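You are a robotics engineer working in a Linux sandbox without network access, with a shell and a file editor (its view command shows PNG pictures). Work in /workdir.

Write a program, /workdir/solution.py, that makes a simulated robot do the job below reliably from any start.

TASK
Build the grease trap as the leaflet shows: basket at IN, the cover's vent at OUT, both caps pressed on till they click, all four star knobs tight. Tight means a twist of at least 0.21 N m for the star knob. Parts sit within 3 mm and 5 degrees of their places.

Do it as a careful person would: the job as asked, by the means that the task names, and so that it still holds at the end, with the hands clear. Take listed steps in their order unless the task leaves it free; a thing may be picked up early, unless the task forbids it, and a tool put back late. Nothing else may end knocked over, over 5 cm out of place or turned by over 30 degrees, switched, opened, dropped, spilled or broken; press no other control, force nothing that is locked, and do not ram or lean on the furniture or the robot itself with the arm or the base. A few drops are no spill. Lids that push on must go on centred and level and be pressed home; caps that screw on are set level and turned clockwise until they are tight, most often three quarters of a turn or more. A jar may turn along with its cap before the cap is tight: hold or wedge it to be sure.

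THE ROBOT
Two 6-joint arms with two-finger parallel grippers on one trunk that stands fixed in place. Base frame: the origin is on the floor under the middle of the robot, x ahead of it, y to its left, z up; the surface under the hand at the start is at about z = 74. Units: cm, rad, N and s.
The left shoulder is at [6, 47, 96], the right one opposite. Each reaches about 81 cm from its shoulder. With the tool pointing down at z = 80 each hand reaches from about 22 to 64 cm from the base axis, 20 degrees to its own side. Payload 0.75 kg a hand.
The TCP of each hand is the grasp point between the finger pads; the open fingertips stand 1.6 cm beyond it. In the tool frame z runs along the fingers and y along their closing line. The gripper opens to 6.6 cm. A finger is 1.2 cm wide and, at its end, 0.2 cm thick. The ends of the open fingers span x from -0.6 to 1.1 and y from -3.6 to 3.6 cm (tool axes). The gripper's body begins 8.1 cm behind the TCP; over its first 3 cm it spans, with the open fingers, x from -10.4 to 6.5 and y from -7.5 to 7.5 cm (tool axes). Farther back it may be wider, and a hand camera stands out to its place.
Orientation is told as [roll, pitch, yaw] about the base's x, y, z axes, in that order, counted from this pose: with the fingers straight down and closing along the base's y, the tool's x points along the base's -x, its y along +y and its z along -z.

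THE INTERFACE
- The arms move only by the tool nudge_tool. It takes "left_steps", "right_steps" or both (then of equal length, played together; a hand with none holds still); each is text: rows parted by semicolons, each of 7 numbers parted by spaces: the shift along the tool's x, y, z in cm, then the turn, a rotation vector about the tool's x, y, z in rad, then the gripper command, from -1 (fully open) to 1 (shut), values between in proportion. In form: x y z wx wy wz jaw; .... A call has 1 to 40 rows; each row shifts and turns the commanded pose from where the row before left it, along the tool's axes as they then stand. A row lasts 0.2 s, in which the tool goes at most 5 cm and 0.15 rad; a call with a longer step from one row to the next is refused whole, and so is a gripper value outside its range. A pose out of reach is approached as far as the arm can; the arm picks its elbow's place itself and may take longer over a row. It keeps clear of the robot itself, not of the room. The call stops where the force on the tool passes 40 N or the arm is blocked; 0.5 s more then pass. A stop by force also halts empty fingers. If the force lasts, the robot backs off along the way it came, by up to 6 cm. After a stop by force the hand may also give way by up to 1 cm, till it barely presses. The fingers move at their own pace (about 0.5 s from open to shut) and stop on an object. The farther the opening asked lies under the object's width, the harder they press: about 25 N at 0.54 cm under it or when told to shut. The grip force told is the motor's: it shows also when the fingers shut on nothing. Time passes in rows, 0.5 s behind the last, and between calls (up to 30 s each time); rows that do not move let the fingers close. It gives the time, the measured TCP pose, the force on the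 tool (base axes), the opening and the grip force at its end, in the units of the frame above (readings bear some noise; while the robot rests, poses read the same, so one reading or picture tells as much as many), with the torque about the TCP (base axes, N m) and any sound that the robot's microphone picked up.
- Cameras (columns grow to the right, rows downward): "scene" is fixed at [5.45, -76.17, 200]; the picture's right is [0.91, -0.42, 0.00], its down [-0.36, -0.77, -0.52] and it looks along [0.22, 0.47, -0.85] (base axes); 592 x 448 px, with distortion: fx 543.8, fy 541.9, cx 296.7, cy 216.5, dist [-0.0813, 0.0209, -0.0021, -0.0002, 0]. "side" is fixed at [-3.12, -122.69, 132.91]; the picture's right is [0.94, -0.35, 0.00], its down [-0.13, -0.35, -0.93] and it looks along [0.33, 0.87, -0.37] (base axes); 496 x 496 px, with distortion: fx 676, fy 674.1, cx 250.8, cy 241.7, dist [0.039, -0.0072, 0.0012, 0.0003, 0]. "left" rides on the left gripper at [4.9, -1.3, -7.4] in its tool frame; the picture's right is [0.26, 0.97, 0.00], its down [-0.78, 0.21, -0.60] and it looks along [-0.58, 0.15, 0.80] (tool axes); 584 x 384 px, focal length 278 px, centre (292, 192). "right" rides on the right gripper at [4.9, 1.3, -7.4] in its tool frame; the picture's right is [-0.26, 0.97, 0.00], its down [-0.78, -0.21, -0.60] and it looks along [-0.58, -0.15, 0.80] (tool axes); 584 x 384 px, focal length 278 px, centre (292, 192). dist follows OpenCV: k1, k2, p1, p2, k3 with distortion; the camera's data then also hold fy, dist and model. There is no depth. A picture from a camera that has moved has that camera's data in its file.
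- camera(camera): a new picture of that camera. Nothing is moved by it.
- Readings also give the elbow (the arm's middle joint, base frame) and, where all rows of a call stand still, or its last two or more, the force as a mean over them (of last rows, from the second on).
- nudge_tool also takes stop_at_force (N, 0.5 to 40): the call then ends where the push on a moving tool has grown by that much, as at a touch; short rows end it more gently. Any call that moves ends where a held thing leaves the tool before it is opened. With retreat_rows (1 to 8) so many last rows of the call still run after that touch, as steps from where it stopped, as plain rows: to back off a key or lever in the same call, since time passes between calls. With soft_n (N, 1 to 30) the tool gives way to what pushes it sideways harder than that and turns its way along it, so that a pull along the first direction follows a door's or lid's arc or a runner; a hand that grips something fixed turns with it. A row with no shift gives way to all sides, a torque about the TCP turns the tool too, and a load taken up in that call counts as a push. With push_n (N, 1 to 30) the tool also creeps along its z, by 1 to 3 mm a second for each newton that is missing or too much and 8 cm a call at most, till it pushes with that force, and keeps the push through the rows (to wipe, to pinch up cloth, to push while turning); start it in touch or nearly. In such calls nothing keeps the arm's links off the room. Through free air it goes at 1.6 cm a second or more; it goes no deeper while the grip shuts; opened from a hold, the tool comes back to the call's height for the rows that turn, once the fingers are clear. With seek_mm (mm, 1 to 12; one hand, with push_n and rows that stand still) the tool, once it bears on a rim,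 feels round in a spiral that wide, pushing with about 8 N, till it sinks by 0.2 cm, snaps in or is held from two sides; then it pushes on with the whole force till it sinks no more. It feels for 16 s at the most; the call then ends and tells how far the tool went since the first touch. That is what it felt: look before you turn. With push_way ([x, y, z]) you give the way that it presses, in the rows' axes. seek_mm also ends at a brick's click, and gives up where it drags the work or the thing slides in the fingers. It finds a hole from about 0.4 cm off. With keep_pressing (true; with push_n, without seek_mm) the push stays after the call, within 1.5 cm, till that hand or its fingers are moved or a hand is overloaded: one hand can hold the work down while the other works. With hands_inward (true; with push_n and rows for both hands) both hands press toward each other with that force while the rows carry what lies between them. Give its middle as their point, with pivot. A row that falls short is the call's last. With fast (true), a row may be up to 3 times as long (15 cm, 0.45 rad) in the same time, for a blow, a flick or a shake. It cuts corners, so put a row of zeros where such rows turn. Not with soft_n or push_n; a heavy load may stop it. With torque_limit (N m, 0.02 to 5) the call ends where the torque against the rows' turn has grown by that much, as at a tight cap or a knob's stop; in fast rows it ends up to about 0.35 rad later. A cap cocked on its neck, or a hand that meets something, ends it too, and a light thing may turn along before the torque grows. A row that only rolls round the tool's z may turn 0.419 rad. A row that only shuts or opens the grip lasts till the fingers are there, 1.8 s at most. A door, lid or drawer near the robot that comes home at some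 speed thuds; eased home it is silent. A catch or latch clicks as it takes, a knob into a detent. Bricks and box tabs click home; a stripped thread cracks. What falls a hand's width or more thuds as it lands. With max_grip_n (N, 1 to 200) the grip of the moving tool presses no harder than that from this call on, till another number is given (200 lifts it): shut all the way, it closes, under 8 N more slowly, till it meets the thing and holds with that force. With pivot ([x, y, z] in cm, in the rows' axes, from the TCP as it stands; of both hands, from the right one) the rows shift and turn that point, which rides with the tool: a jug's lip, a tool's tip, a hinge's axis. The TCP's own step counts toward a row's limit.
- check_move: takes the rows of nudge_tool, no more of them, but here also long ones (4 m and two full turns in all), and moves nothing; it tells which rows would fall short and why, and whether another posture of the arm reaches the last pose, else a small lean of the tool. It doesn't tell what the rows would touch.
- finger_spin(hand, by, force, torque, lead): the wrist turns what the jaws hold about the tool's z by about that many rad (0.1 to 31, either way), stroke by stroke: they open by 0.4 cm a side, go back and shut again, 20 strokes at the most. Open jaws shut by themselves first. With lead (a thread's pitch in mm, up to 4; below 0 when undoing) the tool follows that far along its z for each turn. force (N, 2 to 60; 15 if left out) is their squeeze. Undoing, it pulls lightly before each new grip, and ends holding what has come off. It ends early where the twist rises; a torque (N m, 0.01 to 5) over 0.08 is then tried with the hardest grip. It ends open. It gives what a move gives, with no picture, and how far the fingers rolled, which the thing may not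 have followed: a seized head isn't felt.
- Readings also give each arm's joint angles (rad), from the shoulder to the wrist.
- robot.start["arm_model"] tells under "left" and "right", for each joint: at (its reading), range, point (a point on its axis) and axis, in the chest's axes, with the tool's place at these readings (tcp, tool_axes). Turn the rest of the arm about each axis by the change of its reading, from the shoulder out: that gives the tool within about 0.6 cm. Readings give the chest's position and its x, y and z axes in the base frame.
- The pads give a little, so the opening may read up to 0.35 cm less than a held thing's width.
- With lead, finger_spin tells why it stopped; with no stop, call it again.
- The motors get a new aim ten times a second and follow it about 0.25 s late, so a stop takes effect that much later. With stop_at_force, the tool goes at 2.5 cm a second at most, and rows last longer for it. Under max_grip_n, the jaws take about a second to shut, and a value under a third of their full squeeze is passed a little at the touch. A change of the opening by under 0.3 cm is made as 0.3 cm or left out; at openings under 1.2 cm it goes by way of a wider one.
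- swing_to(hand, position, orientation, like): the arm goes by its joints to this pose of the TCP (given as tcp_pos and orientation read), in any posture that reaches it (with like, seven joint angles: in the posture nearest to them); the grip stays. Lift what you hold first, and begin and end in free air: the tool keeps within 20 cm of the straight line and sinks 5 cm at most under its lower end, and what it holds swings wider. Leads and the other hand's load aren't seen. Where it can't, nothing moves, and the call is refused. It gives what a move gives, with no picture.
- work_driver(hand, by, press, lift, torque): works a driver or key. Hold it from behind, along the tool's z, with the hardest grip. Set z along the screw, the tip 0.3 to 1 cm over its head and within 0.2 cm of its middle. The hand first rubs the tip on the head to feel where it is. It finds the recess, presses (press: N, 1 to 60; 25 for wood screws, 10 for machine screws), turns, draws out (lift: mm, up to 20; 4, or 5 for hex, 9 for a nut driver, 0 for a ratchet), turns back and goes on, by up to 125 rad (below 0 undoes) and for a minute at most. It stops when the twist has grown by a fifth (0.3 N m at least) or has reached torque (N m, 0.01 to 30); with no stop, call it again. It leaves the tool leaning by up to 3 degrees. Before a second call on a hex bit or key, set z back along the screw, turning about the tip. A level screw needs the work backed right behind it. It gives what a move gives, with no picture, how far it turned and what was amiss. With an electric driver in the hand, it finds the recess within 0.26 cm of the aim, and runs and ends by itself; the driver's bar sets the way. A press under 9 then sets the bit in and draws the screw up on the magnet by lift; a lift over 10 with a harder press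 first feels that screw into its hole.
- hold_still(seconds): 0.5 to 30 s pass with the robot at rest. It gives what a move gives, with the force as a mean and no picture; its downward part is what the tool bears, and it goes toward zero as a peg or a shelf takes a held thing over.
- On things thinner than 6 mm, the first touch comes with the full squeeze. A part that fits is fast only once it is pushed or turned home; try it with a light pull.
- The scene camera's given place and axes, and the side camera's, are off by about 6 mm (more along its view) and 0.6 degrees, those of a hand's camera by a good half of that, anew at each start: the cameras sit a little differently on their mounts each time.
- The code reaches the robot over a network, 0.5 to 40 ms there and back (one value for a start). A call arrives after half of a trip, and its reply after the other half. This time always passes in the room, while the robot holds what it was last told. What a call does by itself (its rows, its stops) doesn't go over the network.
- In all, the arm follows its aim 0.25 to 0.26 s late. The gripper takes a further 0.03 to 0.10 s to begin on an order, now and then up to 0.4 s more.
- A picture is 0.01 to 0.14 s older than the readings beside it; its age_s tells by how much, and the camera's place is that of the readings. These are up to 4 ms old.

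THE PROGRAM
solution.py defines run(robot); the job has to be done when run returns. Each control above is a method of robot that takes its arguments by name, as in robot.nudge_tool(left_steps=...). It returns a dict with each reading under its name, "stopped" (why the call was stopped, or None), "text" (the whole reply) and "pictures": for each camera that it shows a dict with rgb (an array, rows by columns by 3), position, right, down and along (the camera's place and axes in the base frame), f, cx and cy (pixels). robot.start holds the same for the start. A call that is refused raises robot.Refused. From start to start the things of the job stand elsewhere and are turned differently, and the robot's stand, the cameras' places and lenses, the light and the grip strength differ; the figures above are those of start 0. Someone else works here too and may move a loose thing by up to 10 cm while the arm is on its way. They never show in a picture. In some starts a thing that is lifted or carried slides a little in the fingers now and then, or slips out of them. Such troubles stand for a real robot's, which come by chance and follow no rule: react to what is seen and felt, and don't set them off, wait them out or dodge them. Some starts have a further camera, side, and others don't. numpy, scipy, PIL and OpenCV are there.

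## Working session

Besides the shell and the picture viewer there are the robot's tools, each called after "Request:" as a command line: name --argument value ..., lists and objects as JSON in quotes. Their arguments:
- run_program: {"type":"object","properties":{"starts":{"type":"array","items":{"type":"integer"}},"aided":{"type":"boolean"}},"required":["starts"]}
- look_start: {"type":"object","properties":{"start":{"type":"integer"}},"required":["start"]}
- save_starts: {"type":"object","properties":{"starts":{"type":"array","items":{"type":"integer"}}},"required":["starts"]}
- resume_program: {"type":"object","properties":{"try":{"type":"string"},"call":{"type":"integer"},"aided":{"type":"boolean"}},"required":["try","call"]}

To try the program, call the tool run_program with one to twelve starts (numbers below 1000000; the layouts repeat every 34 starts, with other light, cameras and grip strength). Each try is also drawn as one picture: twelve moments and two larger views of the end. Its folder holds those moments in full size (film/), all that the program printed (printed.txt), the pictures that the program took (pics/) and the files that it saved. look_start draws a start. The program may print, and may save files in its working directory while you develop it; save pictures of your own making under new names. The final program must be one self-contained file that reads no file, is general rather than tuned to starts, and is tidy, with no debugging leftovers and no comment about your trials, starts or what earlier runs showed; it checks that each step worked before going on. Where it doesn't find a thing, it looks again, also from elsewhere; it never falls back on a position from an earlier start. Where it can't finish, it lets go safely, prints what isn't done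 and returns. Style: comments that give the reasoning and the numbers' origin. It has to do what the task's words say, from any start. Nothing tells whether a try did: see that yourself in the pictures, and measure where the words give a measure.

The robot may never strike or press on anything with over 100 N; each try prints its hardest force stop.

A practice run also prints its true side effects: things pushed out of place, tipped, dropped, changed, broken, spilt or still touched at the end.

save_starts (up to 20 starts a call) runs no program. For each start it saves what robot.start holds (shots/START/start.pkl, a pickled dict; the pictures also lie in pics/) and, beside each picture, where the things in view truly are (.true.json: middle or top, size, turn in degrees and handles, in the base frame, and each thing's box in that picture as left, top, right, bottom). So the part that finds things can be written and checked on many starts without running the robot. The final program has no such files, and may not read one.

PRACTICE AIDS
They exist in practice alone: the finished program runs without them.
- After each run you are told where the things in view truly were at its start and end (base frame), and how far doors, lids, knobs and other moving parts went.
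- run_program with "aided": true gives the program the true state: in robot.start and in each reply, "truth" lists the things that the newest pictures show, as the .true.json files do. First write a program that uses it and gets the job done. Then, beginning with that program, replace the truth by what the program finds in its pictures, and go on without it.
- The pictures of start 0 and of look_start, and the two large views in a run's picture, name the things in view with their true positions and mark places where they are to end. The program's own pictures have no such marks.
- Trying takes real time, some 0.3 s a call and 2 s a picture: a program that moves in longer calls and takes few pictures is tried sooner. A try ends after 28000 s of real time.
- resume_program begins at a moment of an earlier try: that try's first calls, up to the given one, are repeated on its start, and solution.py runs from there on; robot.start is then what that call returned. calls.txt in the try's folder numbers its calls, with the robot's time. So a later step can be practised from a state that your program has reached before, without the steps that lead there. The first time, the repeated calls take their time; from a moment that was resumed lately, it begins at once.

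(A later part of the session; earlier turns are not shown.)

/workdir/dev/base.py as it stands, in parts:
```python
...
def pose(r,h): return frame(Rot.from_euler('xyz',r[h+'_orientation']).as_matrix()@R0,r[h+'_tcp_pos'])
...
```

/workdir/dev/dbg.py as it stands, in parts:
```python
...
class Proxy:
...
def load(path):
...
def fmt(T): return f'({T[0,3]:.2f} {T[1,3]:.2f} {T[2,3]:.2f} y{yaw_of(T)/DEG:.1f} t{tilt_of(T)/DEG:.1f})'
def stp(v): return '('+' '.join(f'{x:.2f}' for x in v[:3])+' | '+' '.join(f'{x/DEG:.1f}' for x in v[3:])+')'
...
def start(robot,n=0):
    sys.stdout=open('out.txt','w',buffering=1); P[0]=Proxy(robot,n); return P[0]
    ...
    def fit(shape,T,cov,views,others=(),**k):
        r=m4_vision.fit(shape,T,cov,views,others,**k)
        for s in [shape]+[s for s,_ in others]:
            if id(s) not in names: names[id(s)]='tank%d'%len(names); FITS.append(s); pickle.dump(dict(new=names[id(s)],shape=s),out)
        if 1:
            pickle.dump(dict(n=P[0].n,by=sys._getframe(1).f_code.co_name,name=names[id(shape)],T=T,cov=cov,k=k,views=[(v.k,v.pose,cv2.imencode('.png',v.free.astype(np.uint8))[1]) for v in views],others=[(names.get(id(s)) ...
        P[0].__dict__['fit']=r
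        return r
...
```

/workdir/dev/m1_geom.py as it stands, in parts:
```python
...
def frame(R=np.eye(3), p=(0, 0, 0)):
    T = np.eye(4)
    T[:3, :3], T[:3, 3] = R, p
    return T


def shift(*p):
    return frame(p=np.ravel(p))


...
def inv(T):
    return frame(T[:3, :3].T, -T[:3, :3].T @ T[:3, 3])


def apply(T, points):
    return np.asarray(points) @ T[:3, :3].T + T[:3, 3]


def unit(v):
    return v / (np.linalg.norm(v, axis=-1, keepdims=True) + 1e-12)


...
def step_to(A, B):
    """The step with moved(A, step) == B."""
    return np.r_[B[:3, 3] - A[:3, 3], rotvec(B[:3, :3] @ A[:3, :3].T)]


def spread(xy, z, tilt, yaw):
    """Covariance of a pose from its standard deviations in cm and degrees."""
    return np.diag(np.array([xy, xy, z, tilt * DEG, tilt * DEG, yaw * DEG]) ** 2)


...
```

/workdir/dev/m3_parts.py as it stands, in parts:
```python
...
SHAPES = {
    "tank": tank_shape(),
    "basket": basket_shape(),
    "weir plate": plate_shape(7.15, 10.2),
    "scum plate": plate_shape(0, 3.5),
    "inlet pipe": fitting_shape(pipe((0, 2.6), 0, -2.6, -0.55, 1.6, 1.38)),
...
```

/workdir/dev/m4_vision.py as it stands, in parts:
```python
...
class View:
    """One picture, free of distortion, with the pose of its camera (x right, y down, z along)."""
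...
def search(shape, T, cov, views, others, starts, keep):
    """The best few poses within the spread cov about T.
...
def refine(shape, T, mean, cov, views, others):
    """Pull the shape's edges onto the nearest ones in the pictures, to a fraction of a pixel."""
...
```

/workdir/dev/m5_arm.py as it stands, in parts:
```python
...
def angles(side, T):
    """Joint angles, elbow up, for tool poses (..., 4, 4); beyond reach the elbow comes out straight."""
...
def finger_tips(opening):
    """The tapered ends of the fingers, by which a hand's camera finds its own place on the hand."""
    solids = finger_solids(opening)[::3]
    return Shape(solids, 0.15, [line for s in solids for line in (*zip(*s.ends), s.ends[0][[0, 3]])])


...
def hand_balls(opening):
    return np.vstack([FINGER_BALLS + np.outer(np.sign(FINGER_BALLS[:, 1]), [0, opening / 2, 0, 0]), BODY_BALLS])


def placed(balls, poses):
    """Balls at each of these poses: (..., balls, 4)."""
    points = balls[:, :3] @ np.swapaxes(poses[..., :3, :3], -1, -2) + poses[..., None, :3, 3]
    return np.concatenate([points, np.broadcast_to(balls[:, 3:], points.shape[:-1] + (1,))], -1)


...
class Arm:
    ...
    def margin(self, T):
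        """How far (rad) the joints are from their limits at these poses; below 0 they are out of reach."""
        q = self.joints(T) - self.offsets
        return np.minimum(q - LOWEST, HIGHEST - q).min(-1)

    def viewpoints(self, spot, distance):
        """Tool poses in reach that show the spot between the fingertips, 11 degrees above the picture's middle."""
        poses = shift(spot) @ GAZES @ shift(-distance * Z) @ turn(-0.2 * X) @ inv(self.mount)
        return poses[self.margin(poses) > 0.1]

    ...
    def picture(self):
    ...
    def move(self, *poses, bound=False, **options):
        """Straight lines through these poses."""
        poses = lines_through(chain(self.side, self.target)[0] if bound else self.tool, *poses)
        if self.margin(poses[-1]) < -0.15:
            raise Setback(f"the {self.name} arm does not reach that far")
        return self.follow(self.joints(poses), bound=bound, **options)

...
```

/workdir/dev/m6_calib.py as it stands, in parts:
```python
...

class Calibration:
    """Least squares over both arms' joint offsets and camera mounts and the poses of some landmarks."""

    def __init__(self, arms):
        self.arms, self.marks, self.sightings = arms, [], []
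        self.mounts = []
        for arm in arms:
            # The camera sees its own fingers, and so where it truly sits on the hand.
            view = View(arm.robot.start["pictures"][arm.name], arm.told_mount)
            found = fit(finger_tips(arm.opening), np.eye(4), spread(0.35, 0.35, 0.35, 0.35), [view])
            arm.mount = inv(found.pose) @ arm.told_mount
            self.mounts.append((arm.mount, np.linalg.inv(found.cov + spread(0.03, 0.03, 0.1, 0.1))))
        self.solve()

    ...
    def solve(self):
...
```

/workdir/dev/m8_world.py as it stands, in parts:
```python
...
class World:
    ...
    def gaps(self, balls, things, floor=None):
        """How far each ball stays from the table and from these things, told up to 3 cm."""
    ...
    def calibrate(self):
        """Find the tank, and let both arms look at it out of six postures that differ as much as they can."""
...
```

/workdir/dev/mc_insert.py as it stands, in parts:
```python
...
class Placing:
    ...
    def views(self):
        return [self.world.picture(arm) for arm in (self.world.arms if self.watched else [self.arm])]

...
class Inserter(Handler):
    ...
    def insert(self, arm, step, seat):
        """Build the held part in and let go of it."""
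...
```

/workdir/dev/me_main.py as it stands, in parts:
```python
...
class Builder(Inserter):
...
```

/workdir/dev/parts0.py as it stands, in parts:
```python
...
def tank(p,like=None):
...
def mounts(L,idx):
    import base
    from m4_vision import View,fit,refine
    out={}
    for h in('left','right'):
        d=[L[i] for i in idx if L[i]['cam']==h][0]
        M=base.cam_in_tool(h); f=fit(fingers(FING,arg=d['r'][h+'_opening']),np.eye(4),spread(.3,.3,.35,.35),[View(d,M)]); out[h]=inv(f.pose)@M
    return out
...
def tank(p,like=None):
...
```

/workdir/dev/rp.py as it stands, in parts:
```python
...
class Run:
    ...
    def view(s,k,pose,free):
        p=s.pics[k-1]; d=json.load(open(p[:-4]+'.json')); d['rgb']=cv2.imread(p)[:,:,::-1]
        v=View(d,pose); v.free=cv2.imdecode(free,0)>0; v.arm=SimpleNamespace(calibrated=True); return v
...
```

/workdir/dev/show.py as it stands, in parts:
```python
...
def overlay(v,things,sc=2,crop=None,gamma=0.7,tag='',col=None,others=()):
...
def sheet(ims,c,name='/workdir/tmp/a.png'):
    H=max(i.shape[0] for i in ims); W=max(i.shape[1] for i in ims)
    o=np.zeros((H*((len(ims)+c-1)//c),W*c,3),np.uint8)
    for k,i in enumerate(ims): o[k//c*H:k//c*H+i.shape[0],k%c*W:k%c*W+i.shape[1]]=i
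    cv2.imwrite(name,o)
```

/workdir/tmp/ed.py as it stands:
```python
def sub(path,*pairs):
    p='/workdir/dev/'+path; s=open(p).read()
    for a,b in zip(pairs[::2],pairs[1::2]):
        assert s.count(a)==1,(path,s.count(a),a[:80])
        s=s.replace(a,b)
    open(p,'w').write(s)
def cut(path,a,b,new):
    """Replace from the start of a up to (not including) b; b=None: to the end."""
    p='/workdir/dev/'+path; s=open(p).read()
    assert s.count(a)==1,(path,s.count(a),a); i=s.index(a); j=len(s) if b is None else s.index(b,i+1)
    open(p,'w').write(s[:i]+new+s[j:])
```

View /workdir/tmp/a.png

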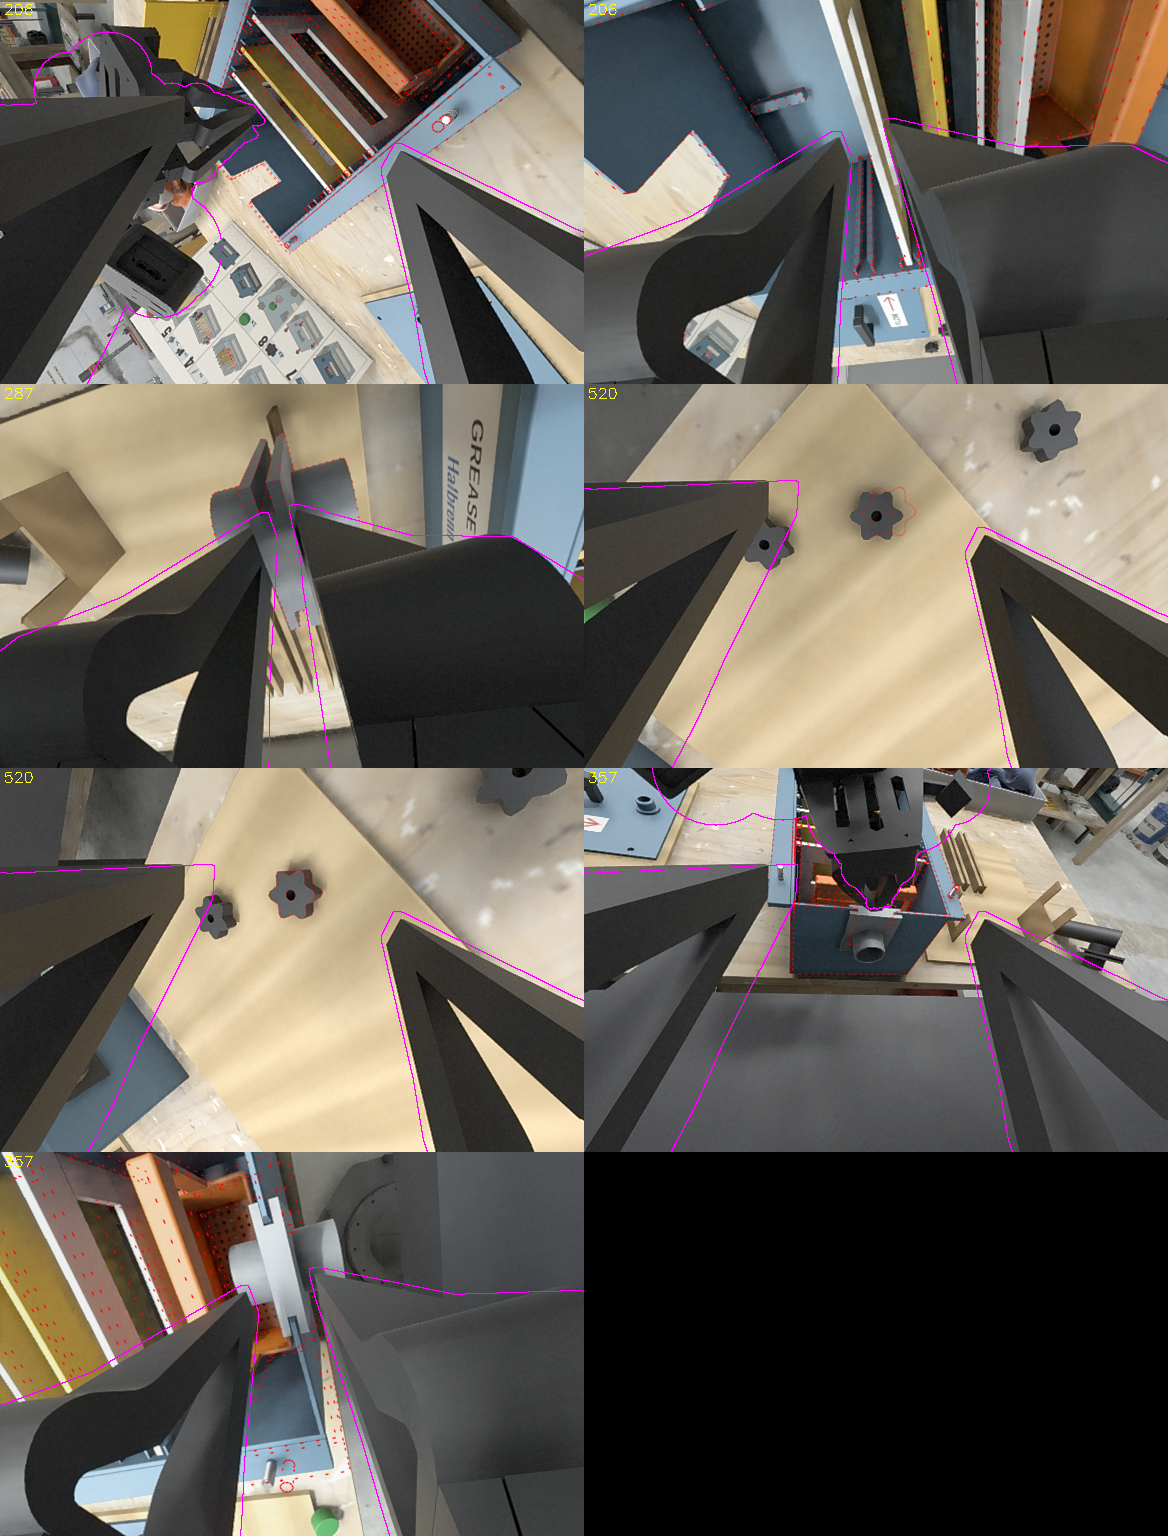

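```bash
cd /workdir; export OMP_NUM_THREADS=1; grep -h offsets runs/035_start1*/out.txt; cat > tmp/t40.py <<'EOF'
import sys; sys.path.insert(0,'dev')
from rp import *
def start_view(d,name):
    p=glob.glob(d+f'/pics/000_{name}.png')[0]; j=json.load(open(p[:-4]+'.json')); j['rgb']=cv2.imread(p)[:,:,::-1]; return j
def told(name):
    s=1 if name=='right' else -1
    r=unit(np.array([-0.26*s,0.97,0])); a=unit(np.array([-0.58,-0.15*s,0.8])); d=unit(np.cross(a,r)); r=np.cross(d,a)
    return frame(np.c_[r,d,a],(4.9,1.3*s,-7.4))
if __name__=='__main__':
  ims=[]
  for d in sorted(glob.glob('runs/035_start1*')):
    for name in('left','right'):
        v=View(start_view(d,name),told(name)); sh=finger_tips(6.6)
        f=fit(sh,np.eye(4),spread(0.35,0.35,0.35,0.35),[v])
        print(d[-3:],name,round(f.share,2),f.count,stp(step_to(np.eye(4),f.pose)))
        if d[-3:] in('105','104'): ims.append(overlay(v,[(sh,f.pose)],1,None,tag=d[-3:]+name))
  sheet(ims,2)
EOF
python tmp/t40.py
```

```text
52 offsets [-0.21  0.02  0.1  -1.27  1.61  1.85] [-0.15  0.02 -0.17  2.15 -0.84  0.92]
53 offsets [ 1.38  1.83 -1.46 -2.07 -0.41 -1.1 ] [-0.22 -0.25  0.34  0.33  0.94 -2.38]
51 offsets [-1.9  -0.24 -0.37  3.82 -1.46  3.36] [-0.2  -0.09 -0.17  0.9  -3.75  0.52]
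53 offsets [ 1.73 -0.06  0.28 -3.13 -1.35  1.74] [-0.08  0.09  0.36 -1.43  2.02 -0.07]
    w=Builder(robot); w.look_round(); log('offsets',w.left.offsets/DEG,w.right.offsets/DEG); w.rate_stations()
52 offsets [-0.93  0.04  0.18  1.28  2.32  1.4 ] [ 0.67 -0.2   0.34 -0.53 -0.74 -2.84]
51 offsets [-0.61 -0.26 -0.44  2.64 -0.2  -1.77] [-0.65 -0.63  0.56  1.04 -0.15 -0.24]
54 offsets [-0.11 -0.53  0.13  1.16 -0.72 -0.04] [ 0.32 -0.26 -0.12 -1.68  0.71  3.62]
104 left 0.72 208 (-0.45 -0.35 -0.21 | -0.2 -0.1 0.1)
104 right 0.78 210 (-0.24 -0.10 0.14 | 0.0 -0.5 0.1)
105 left 0.4 210 (0.26 0.33 0.04 | 0.2 -0.5 -0.2)
105 right 0.73 208 (0.24 -0.08 -0.34 | -0.3 -0.7 0.1)
106 left 0.67 210 (-0.23 0.01 0.04 | 0.1 -0.2 0.2)
106 right 0.79 210 (-0.38 -0.35 0.39 | -0.1 -0.2 0.3)
107 left 0.76 209 (-0.22 -0.16 -0.18 | -0.2 -0.1 0.3)
107 right 0.81 210 (-0.25 -0.23 0.14 | 0.1 -0.6 0.0)
108 left 0.49 206 (0.25 -0.33 -0.40 | -0.3 -0.4 0.3)
108 right 0.8 210 (0.10 -0.28 0.10 | -0.1 -0.2 0.1)
109 left 0.71 206 (0.16 -0.06 -0.67 | 0.3 -0.5 -0.1)
109 right 0.77 207 (0.55 -0.31 -0.47 | -0.0 -0.3 -0.2)
110 left 0.71 208 (0.24 0.04 -0.44 | 0.1 -0.2 0.1)
110 right 0.81 210 (-0.77 -0.18 0.49 | 0.0 -0.2 -0.0)
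111 left 0.75 210 (0.01 0.14 0.52 | 0.2 -0.6 0.0)
111 right 0.73 208 (-0.40 0.49 0.15 | -0.5 -0.3 0.2)
```

View /workdir/tmp/a.png

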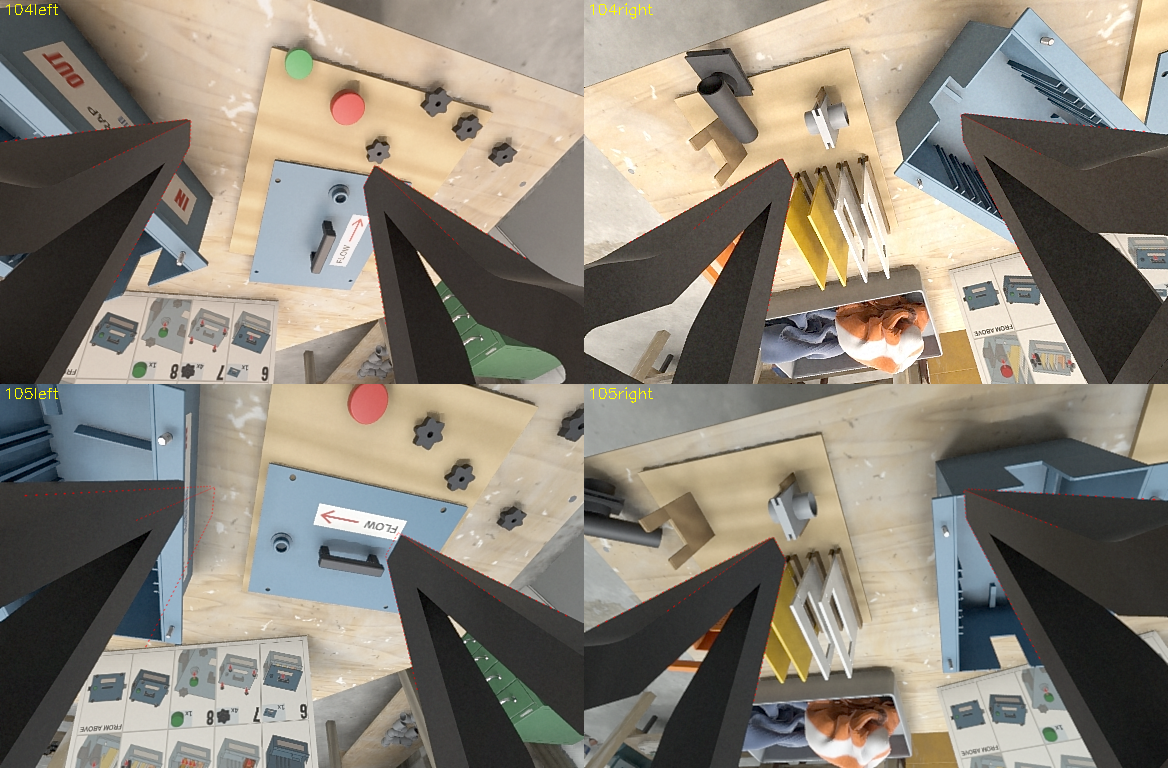

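```bash
cd /workdir; export OMP_NUM_THREADS=1; cat > tmp/t41.py <<'EOF'
import sys; sys.path.insert(0,'dev'); sys.path.insert(0,'tmp')
from t40 import *
sh=finger_tips(6.6); out=[]; t0=time.time(); S=[]
for d in sorted(glob.glob('runs/035_start1*'))+sorted(glob.glob('shots/*'))+sorted(glob.glob('runs/03[24]_start*')):
    for name in('left','right'):
        try: v=View(start_view(d,name),told(name))
        except IndexError: continue
        f=fit(sh,np.eye(4),spread(0.35,0.35,0.35,0.35),[v])
        fits=[fit(sh,shift(s),spread(0.25,0.25,0.35,0.35),[v],keep=1) for s in product((-0.6,0,0.6),repeat=3)]
        b=max(filter(None,fits),key=lambda f:f.share)
        g=refine(sh,b.pose,np.eye(4),spread(0.35,0.35,0.35,0.35),[v],())
        S.append(g.share)
        if g.share<0.66 or g.share>f.share+0.03: print(d,name,round(f.share,2),round(g.share,2),stp(step_to(np.eye(4),g.pose)),sum(x.share>b.share-0.04 for x in fits if x))
print(len(S),np.percentile(S,[0,5,50]),time.time()-t0)
EOF
python tmp/t41.py
```

```text
runs/035_start105 left 0.4 0.68 (0.75 -0.24 -1.24 | 0.3 -0.4 -0.1) 3
runs/035_start108 left 0.49 0.62 (0.35 -0.45 -0.71 | 0.2 -0.2 0.1) 5
shots/1 left 0.64 0.64 (0.52 -0.01 -0.45 | 0.5 -0.4 -0.2) 10
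shots/12 left 0.65 0.65 (0.47 -0.09 -0.35 | 0.1 -0.3 0.2) 10
shots/13 right 0.62 0.62 (-0.43 0.23 0.81 | -0.4 -0.4 -0.2) 7
shots/17 left 0.63 0.63 (-0.44 -0.42 0.03 | 0.1 -0.6 0.1) 10
shots/2 left 0.65 0.65 (-0.06 -0.14 0.38 | 0.2 -0.2 0.1) 14
shots/20 left 0.65 0.65 (-0.28 -0.04 0.20 | 0.2 -0.4 -0.1) 14
shots/25 left 0.64 0.64 (0.12 -0.41 -0.48 | 0.0 -0.2 0.1) 11
shots/25 right 0.66 0.65 (-0.17 -0.03 0.23 | 0.0 -0.1 0.0) 16
shots/26 left 0.65 0.65 (0.21 0.12 -0.08 | -0.0 -0.3 -0.2) 14
shots/27 right 0.54 0.54 (0.09 0.18 -0.40 | -0.2 -0.3 -0.3) 10
shots/3 left 0.65 0.65 (-0.38 0.01 0.36 | 0.2 -0.1 -0.0) 14
shots/30 left 0.6 0.6 (-0.64 0.20 0.60 | -0.2 -0.3 0.1) 7
shots/35 left 0.63 0.63 (0.08 -0.22 0.12 | 0.0 -0.2 0.4) 14
shots/4 left 0.57 0.57 (0.10 0.04 -0.35 | -0.1 -0.3 0.3) 9
shots/4 right 0.66 0.65 (-0.36 0.18 0.08 | -0.2 -0.1 0.2) 14
runs/032_start1 left 0.64 0.64 (0.52 -0.01 -0.45 | 0.5 -0.4 -0.2) 10
runs/034_start1 left 0.64 0.64 (0.52 -0.01 -0.45 | 0.5 -0.4 -0.2) 10
102 [0.54 0.63 0.71] 45.64944815635681
```

```bash
cd /workdir; export OMP_NUM_THREADS=1; python - <<'EOF'
import sys; sys.path.insert(0,'/workdir/tmp')
from ed import *
cut('m6_calib.py','''            # The camera sees its own fingers''','        self.solve()','''            found = find_fingers(View(arm.robot.start["pictures"][arm.name], arm.told_mount), arm.opening)
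            arm.mount = inv(found.pose) @ arm.told_mount
            self.mounts.append((arm.mount, np.linalg.inv(found.cov + spread(0.03, 0.03, 0.1, 0.1))))
''')
sub('m6_calib.py','class Calibration:','''def find_fingers(view, opening):
    """A hand's camera sees its own fingers, and so where it truly sits. That is 0.35 cm off its told place,
    and twice that along its view; from so near, such steps are too large for a single search."""
    tips, cov, along = finger_tips(opening), spread(0.35, 0.35, 0.35, 0.35), view.pose[:3, 2]
    fits = [fit(tips, view.pose @ shift(step) @ inv(view.pose), cov, [view], keep=1)
            for step in product((-0.3, 0.3), (-0.3, 0.3), np.arange(-1.8, 1.9, 0.6))]
    best = max(filter(None, fits), key=lambda found: found.share)
    return refine(tips, best.pose, np.eye(4), cov + block_diag(0.3 * np.outer(along, along), np.zeros((3, 3))), [view], ())


class Calibration:''')
EOF
cat > tmp/t41.py <<'EOF'
import sys; sys.path.insert(0,'dev'); sys.path.insert(0,'tmp')
from t40 import *
S=[]
for d in sorted(glob.glob('runs/035_start1*'))+sorted(glob.glob('shots/*')):
    for name in('left','right'):
        try: v=View(start_view(d,name),told(name))
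        except IndexError: continue
        g=find_fingers(v,6.6); S.append([g.share,*(v.pose[:3,:3].T@g.pose[:3,3])])
        if g.share<0.63 or '105' in d: print(d,name,round(g.share,2),stp(step_to(np.eye(4),g.pose)))
S=np.array(S); print(len(S),np.percentile(S[:,0],[0,5,50]),S.std(0))
EOF
python tmp/t41.py; grep -nE '^(3[0-9][0-9]) ' runs/035_start111/out.txt | sed -n '1,22p' | cut -c1-210
```

```text
runs/035_start105 left 0.68 (0.75 -0.24 -1.24 | 0.3 -0.4 -0.1)
runs/035_start105 right 0.73 (0.24 -0.08 -0.34 | -0.3 -0.7 0.1)
runs/035_start108 left 0.62 (0.35 -0.45 -0.71 | 0.2 -0.2 0.1)
shots/13 right 0.62 (-0.43 0.23 0.81 | -0.4 -0.4 -0.2)
shots/27 right 0.54 (0.09 0.18 -0.40 | -0.2 -0.3 -0.3)
shots/30 left 0.6 (-0.64 0.20 0.61 | -0.2 -0.3 0.1)
shots/35 left 0.63 (0.08 -0.22 0.12 | 0.0 -0.2 0.4)
shots/4 left 0.57 (0.10 0.04 -0.35 | -0.1 -0.3 0.3)
88 [0.54 0.62 0.71] [0.06 0.24 0.21 0.45]
148:301   held 0.86 n183 hold [-2.04  0.06  3.83] -22 3.08
149:302   sight (-0.06 0.20 13.29 y0.7 t1.2) -> (-0.07 0.29 13.48 y1.1 t1.3) E[-0.08 -0.17  0.2 ] Y102 T1 | tank (34.78 -3.35 74.29 y100.8 t0.3) E[ 0.04 -0.26  0.19] Y101 T0 [1.5 1.6 2.8]
150:304   held 0.83 n185 hold [-2.04  0.06  3.83] -22 3.08
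151:305   sight (-0.27 -0.46 7.20 y-0.5 t0.3) -> (-0.12 -0.33 7.23 y-0.5 t0.3) E[ 0.04 -0.12  0.14] Y101 T0 | tank (34.76 -3.40 74.34 y100.7 t0.3) E[ 0.02 -0.29  0.24] Y101 T0 [-0.6  1.   1.8]
152:309   before (0.09 -0.06 7.18 y0.0 t0.4)
153:311   prepush [-0.2 -1.5  5. ]
154:312   push 6 {'seek_mm': 6} False the right tool went since the first touch: [-0.2, -0.55, -0.01]
155:312   enter True height 0.07 (-0.41 0.02 0.12 y1.4 t2.2) [ 3.3 13.3  8.9]
156:313   held 0.84 n83 hold [-1.96  0.04  3.88] -24 3.08
157:314   sight (-0.41 0.02 0.12 y1.4 t2.2) -> (0.02 0.08 0.07 y1.1 t0.8) E[ 0.07 -0.23  0.2 ] Y102 T1 | tank (34.74 -3.72 74.30 y100.7 t0.3) E[ 0.11 -0.25  0.2 ] Y101 T0 [ 3.3 13.3  8.9]
158:315   release (12.74 -0.13 6.18 y0.8 t0.9) [-3.7  0.  12. ] 3.08
159:319   confirm False 0.16 n373 (-0.22 0.12 0.01 y0.5 t0.1) E[-0.3   2.79  0.11] Y101 T0 | tank (34.74 -3.72 74.30 y100.7 t0.3) E[-0.49  2.85  0.2 ] Y101 T0
161:319  RECOVER False
162:326  rec tank True (35.31 -6.96 74.40 y100.7 t0.3) E[ 0.07 -0.26  0.3 ] Y101 T0
163:326 === WORK 6 outlet tee
164:326 CK step6 712s cpu82
165:332  rec outlet tee False (32.49 8.80 80.52 y101.5 t1.2) E[-0.3   2.89  0.11] Y101 T0
167:360  RECOVER True
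168:364  rec tank True (35.25 -6.97 74.46 y100.6 t0.3) E[ 0.02 -0.25  0.36] Y101 T0
169:364 === WORK 6 outlet tee
170:364 CK step6 809s cpu85
171:369  rec outlet tee False (32.49 8.80 80.52 y101.5 t1.2) E[-0.3   2.89  0.11] Y101 T0
```

```bash
cd /workdir; export OMP_NUM_THREADS=1; sed -n '314,320p' runs/035_start111/calls.txt | cut -c1-330; python dev/rp.py 035_start111 1 2 314.0 313 319 | tail -3; python - <<'EOF'
import sys; sys.path.insert(0,'dev')
from dbg import *
from me_main import *
w=load(sorted(glob.glob('runs/035_start111/ck_*.pkl'),key=lambda p:abs(int(p.split('_')[-1][:-4])-295))[0])
a=w.right; print(fmt(a.hold), a.hold.round(2)); T=w.tank.pose@STEPS[6].seat@inv(a.hold); print((inv(w.tank.pose)@T).round(2))
for op in (3.1,4.5,5.9):
    print(op,[round(w.gaps(placed(hand_balls(op),T@shift(-b*Z)),[(w.tank.shape,w.tank.pose),(SHAPES['outlet tee'],w.tank.pose@STEPS[6].seat)]).min(),2) for b in (0,1,2,3,4.5)])
EOF
```

```text
314 688.4 s camera
315 690.1 s nudge_tool
316 691.9 s nudge_tool
317 693.8 s nudge_tool
318 693.8 s camera
319 693.9 s camera
320 695.2 s nudge_tool
314 2 sight outlet tee 1 ('(32.34 8.78 80.74 y101.8 t1.2)', np.float64(0.68), 220)
313 0 fit_held outlet tee 1 ('(32.25 8.89 80.61 y101.6 t1.1)', np.float64(0.84), 83)
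319 0 register tank20 2 ('(34.66 -3.96 74.31 y101.1 t0.2)', np.float64(0.16), 373)
(-2.03 0.02 3.90 y179.7 t157.5) [[-0.92  0.   -0.38 -2.03]
 [ 0.01  1.   -0.    0.02]
 [ 0.38 -0.   -0.92  3.9 ]
 [ 0.    0.    0.    1.  ]]
[[-0.92  0.01  0.38  9.48]
 [ 0.    1.   -0.    0.  ]
 [-0.38 -0.   -0.92  9.03]
 [ 0.    0.    0.    1.  ]]
3.1 [np.float64(-0.04), np.float64(-0.02), np.float64(-0.01), np.float64(0.02), np.float64(0.75)]
4.5 [np.float64(0.49), np.float64(0.26), np.float64(0.67), np.float64(0.69), np.float64(0.95)]
5.9 [np.float64(0.49), np.float64(0.26), np.float64(0.75), np.float64(0.86), np.float64(1.01)]
```

View /workdir/tmp/a.png

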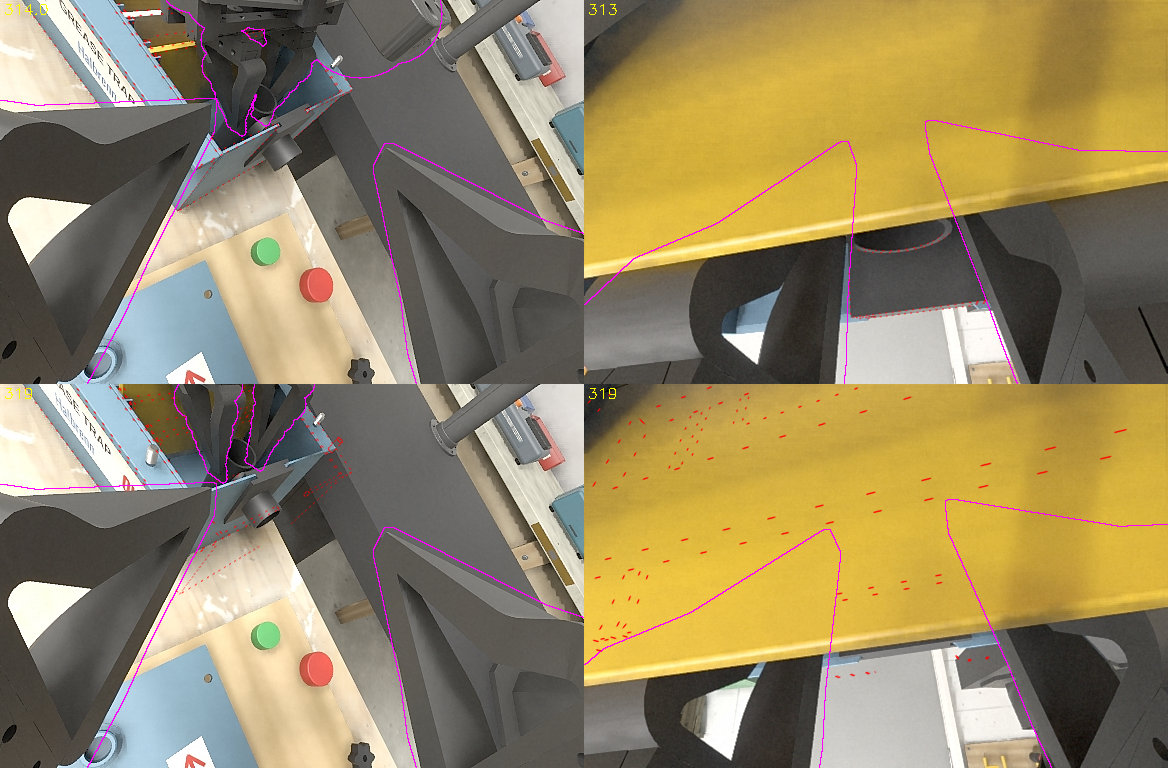

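```bash
cd /workdir; export OMP_NUM_THREADS=1; cat > solution.py <<'EOF'
import os
os.environ['OMP_NUM_THREADS']=os.environ['OPENBLAS_NUM_THREADS']='1'
import sys; sys.path.insert(0,'/workdir/dev')
from drv import *
def run(robot):
    robot=start(robot); w=Builder(robot); w.calibrate(); w.things=[]; out=[]
    L,R=w.left,w.right; w.floor=TABLE+14
    w.go(R,PARKED)
    eye=frame(rot(-X*62*DEG)@DOWN@rot(Z*np.pi/2),(36,10,107))
    best=None
    for T in L.viewpoints(np.array([38,-12,108.]),24):
        way=unit(np.array([38,-12,108.])-(T@L.mount)[:3,3]); c=-way[2]+0.3*abs(way[0])
        if best is None or c<best[0]: best=c,T
    w.go(L,best[1])
    for yaw in (0,45,90,-45,-90,135):
        T=frame(rot(Z*yaw*DEG)@DOWN,(38,-14,101))
        if R.margin(T)<0: continue
        R.move(T) if out else w.go(R,T)
        v=L.picture(); out.append((v.rgb.astype(np.uint8),v.pose,v.f,v.centre,R.tool,R.mount,R.told_mount))
    pickle.dump(out,open('hand.pkl','wb'))
EOF
```

```text
(no output)
```

Request:
run_program --starts '[2]' --aided true

```text
start 2: the program ran to its end; ended at 133 s after 46 calls; force stops 0; side effects: none; picture: runs/036_start2/film.png
truly, at the start (base frame, cm): grease trap tank middle [51.0, -6.9, 81.2], turned -140.0 degrees; strainer basket middle [61.3, -56.2, 79.9], turned 88.0 degrees; weir plate middle [58.0, -28.0, 80.9], turned -92.0 degrees; scum plate middle [57.8, -35.2, 80.9], turned -92.0 degrees; weir plate middle [57.9, -31.6, 80.9], turned -92.0 degrees; scum plate middle [57.7, -38.8, 80.9], turned -92.0 degrees; inlet pipe middle [41.5, -30.0, 79.2], turned -92.0 degrees; outlet tee middle [35.3, -41.5, 77.1], turned 168.0 degrees; grease trap cover middle [59.1, 25.2, 76.8], turned -176.0 degrees;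 rodding cap middle [37.4, 20.5, 75.9], turned -179.0 degrees; star knob middle [38.3, 44.0, 74.8], turned 15.0 degrees; star knob middle [36.0, 36.0, 75.6], turned -179.0 degrees; star knob middle [41.8, 26.8, 75.6], turned 91.0 degrees; star knob middle [34.3, 30.4, 75.6], turned -53.0 degrees; vent cap middle [34.6, 14.0, 75.6], turned 160.0 degrees; lid board middle [49.9, 25.1, 74.4], turned -89.0 degrees
truly, at the end (base frame, cm): grease trap tank middle [51.0, -6.9, 81.2], turned -140.0 degrees; strainer basket middle [61.3, -56.2, 79.9], turned 88.0 degrees; weir plate middle [58.0, -28.0, 80.9], turned -92.0 degrees; scum plate middle [57.8, -35.2, 80.9], turned -92.0 degrees; weir plate middle [57.9, -31.6, 80.9], turned -92.0 degrees; scum plate middle [57.7, -38.8, 80.9], turned -92.0 degrees; inlet pipe middle [41.5, -30.0, 79.2], turned -92.0 degrees; outlet tee middle [35.3, -41.5, 77.1], turned 168.0 degrees; grease trap cover middle [59.1, 25.2, 76.8], turned -176.0 degrees; rodding cap middle [37.4, 20.5, 75.9], turned -179.0 degrees; star knob middle [38.3, 44.0, 74.8], turned 15.0 degrees; star knob middle [36.0, 36.0, 75.6], turned -179.0 degrees; star knob middle [41.8, 26.8, 75.6], turned 91.0 degrees; star knob middle [34.3, 30.4, 75.6], turned -53.0 degrees; vent cap middle [34.6, 14.0, 75.6], turned 160.0 degrees; trap parts board middle [50.2, -38.3, 79.1], turned -92.0 degrees
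```

```bash
cd /workdir; export OMP_NUM_THREADS=1; cat > tmp/t42.py <<'EOF'
import sys; sys.path.insert(0,'dev')
from rp import *
ims=[]
for rgb,pose,f,c,tool,mount,told in pickle.load(open('runs/036_start2/hand.pkl','rb')):
    S=2; im=cv2.resize((255*(rgb[:,:,::-1]/255.)**0.6).astype(np.uint8),None,fx=S,fy=S,interpolation=cv2.INTER_CUBIC)
    pr=lambda p:((apply(inv(pose),p)[...,:2]/apply(inv(pose),p)[...,2:]*f+c+0.5)*S)
    for b in placed(BODY_BALLS,tool):
        cv2.circle(im,np.rint(pr(b[:3])).astype(int).tolist(),int(S*f[0]*b[3]/apply(inv(pose),b[:3])[2]),(255,0,255),1)
    cv2.circle(im,np.rint(pr((tool@mount)[:3,3])).astype(int).tolist(),3,(0,0,255),-1)
    m=np.rint(pr(apply(tool,(0,0,-8.)))).astype(int); x0=np.clip(m[0]-260,0,im.shape[1]-520); y0=np.clip(m[1]-220,0,im.shape[0]-440)
    ims.append(im[y0:y0+440,x0:x0+520])
print(len(ims)); sheet(ims,3)
EOF
python tmp/t42.py
```

```text
6
```

View /workdir/tmp/a.png

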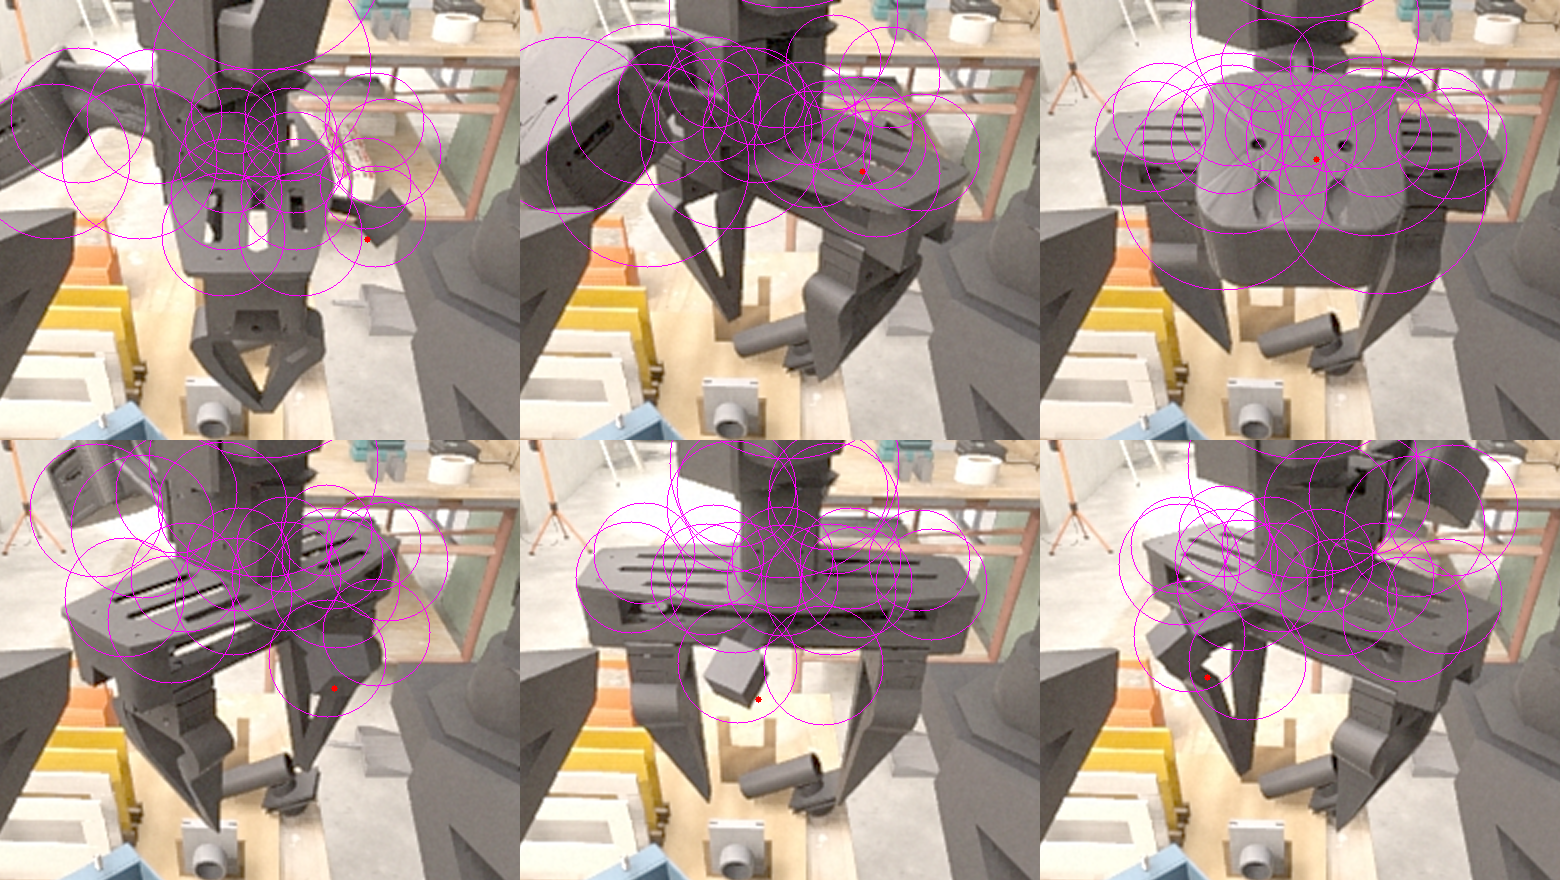

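```bash
cd /workdir; export OMP_NUM_THREADS=1; python - <<'EOF'
import sys; sys.path.insert(0,'dev')
from rp import *
R=Run('035_start111')
for n in (314,319,323,326):
    F=[f for f in R.fits if f.n>=n][0]
    print(F.n,[(t['name'][:5],t['centre'],t['tilt']) for t in F.truth if t['name'] in('scum plate','grease trap tank','outlet tee')],[fmt(v[1]) for v in F.views])
EOF
ls runs/035_start111/film | head -20
```

```text
314 [('greas', [34.6, -3.5, 81.2], 0), ('scum ', [33.6, 1.0, 80.5], 0), ('scum ', [35.0, -4.6, 80.5], 0), ('outle', [32.4, 8.0, 81.2], 1)] ['(48.70 15.86 103.10 y147.8 t141.4)']
319 [('greas', [35.2, -6.6, 81.2], 0), ('scum ', [34.2, -2.1, 82.5], 1), ('scum ', [35.5, -7.7, 80.5], 0), ('outle', [33.0, 4.9, 81.2], 0)] ['(48.70 15.85 103.08 y147.8 t141.4)', '(33.52 -5.51 89.68 y176.7 t118.9)']
326 [('greas', [35.2, -6.7, 81.2], 0), ('scum ', [34.2, -2.1, 80.5], 0), ('scum ', [35.5, -7.8, 80.5], 0), ('outle', [33.0, 4.8, 81.2], 0)] ['(34.85 -5.33 116.61 y-67.6 t168.9)', '(43.56 -19.91 111.45 y-137.2 t138.4)']
326 [('greas', [35.2, -6.7, 81.2], 0), ('scum ', [34.2, -2.1, 80.5], 0), ('scum ', [35.5, -7.8, 80.5], 0), ('outle', [33.0, 4.8, 81.2], 0)] ['(34.85 -5.33 116.61 y-67.6 t168.9)', '(43.56 -19.91 111.45 y-137.2 t138.4)']
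00_0s.png
01_43s.png
02_90s.png
03_123s.png
04_200s.png
05_290s.png
06_405s.png
07_568s.png
08_805s.png
09_947s.png
10_1110s.png
11_1247s.png
```

```bash
cd /workdir; export OMP_NUM_THREADS=1; python - <<'EOF'
import sys; sys.path.insert(0,'dev'); sys.path.insert(0,'tmp')
from rp import *
from t40 import told
R=Run('035_start111')
for n in (304,313,319):
    F=[f for f in R.fits if f.n==n][0]; T=F.views[-1][1]@inv(told('right')); print(n,T[:3,3],T[:3,2],angles(1,T))
EOF
grep -E '^(29[0-9]|30[01]) ' runs/035_start111/out.txt | cut -c1-150; cat runs/035_start111/printed.txt | head -5
```

```text
304 [33.74  5.55 90.54] [-0.03  0.38 -0.92] [ 1.01  0.69  1.09  0.27  1.05 -0.8 ]
313 [33.4   5.23 83.39] [-0.03  0.41 -0.91] [ 1.    0.75  1.25  0.35  0.83 -0.94]
319 [33.66  2.16 85.02] [-0.04  0.41 -0.91] [ 0.96  0.65  1.38  0.38  0.82 -1.01]
295   took 3.08 lean 40 E[-0.17 -0.36  0.22] Y-47 T58
296  insert right lean 22
296 CK insert6 644s cpu77
297   held 0.87 n183 hold [-2.05  0.04  3.83] -22 3.08
301   held 0.86 n183 hold [-2.04  0.06  3.83] -22 3.08
```

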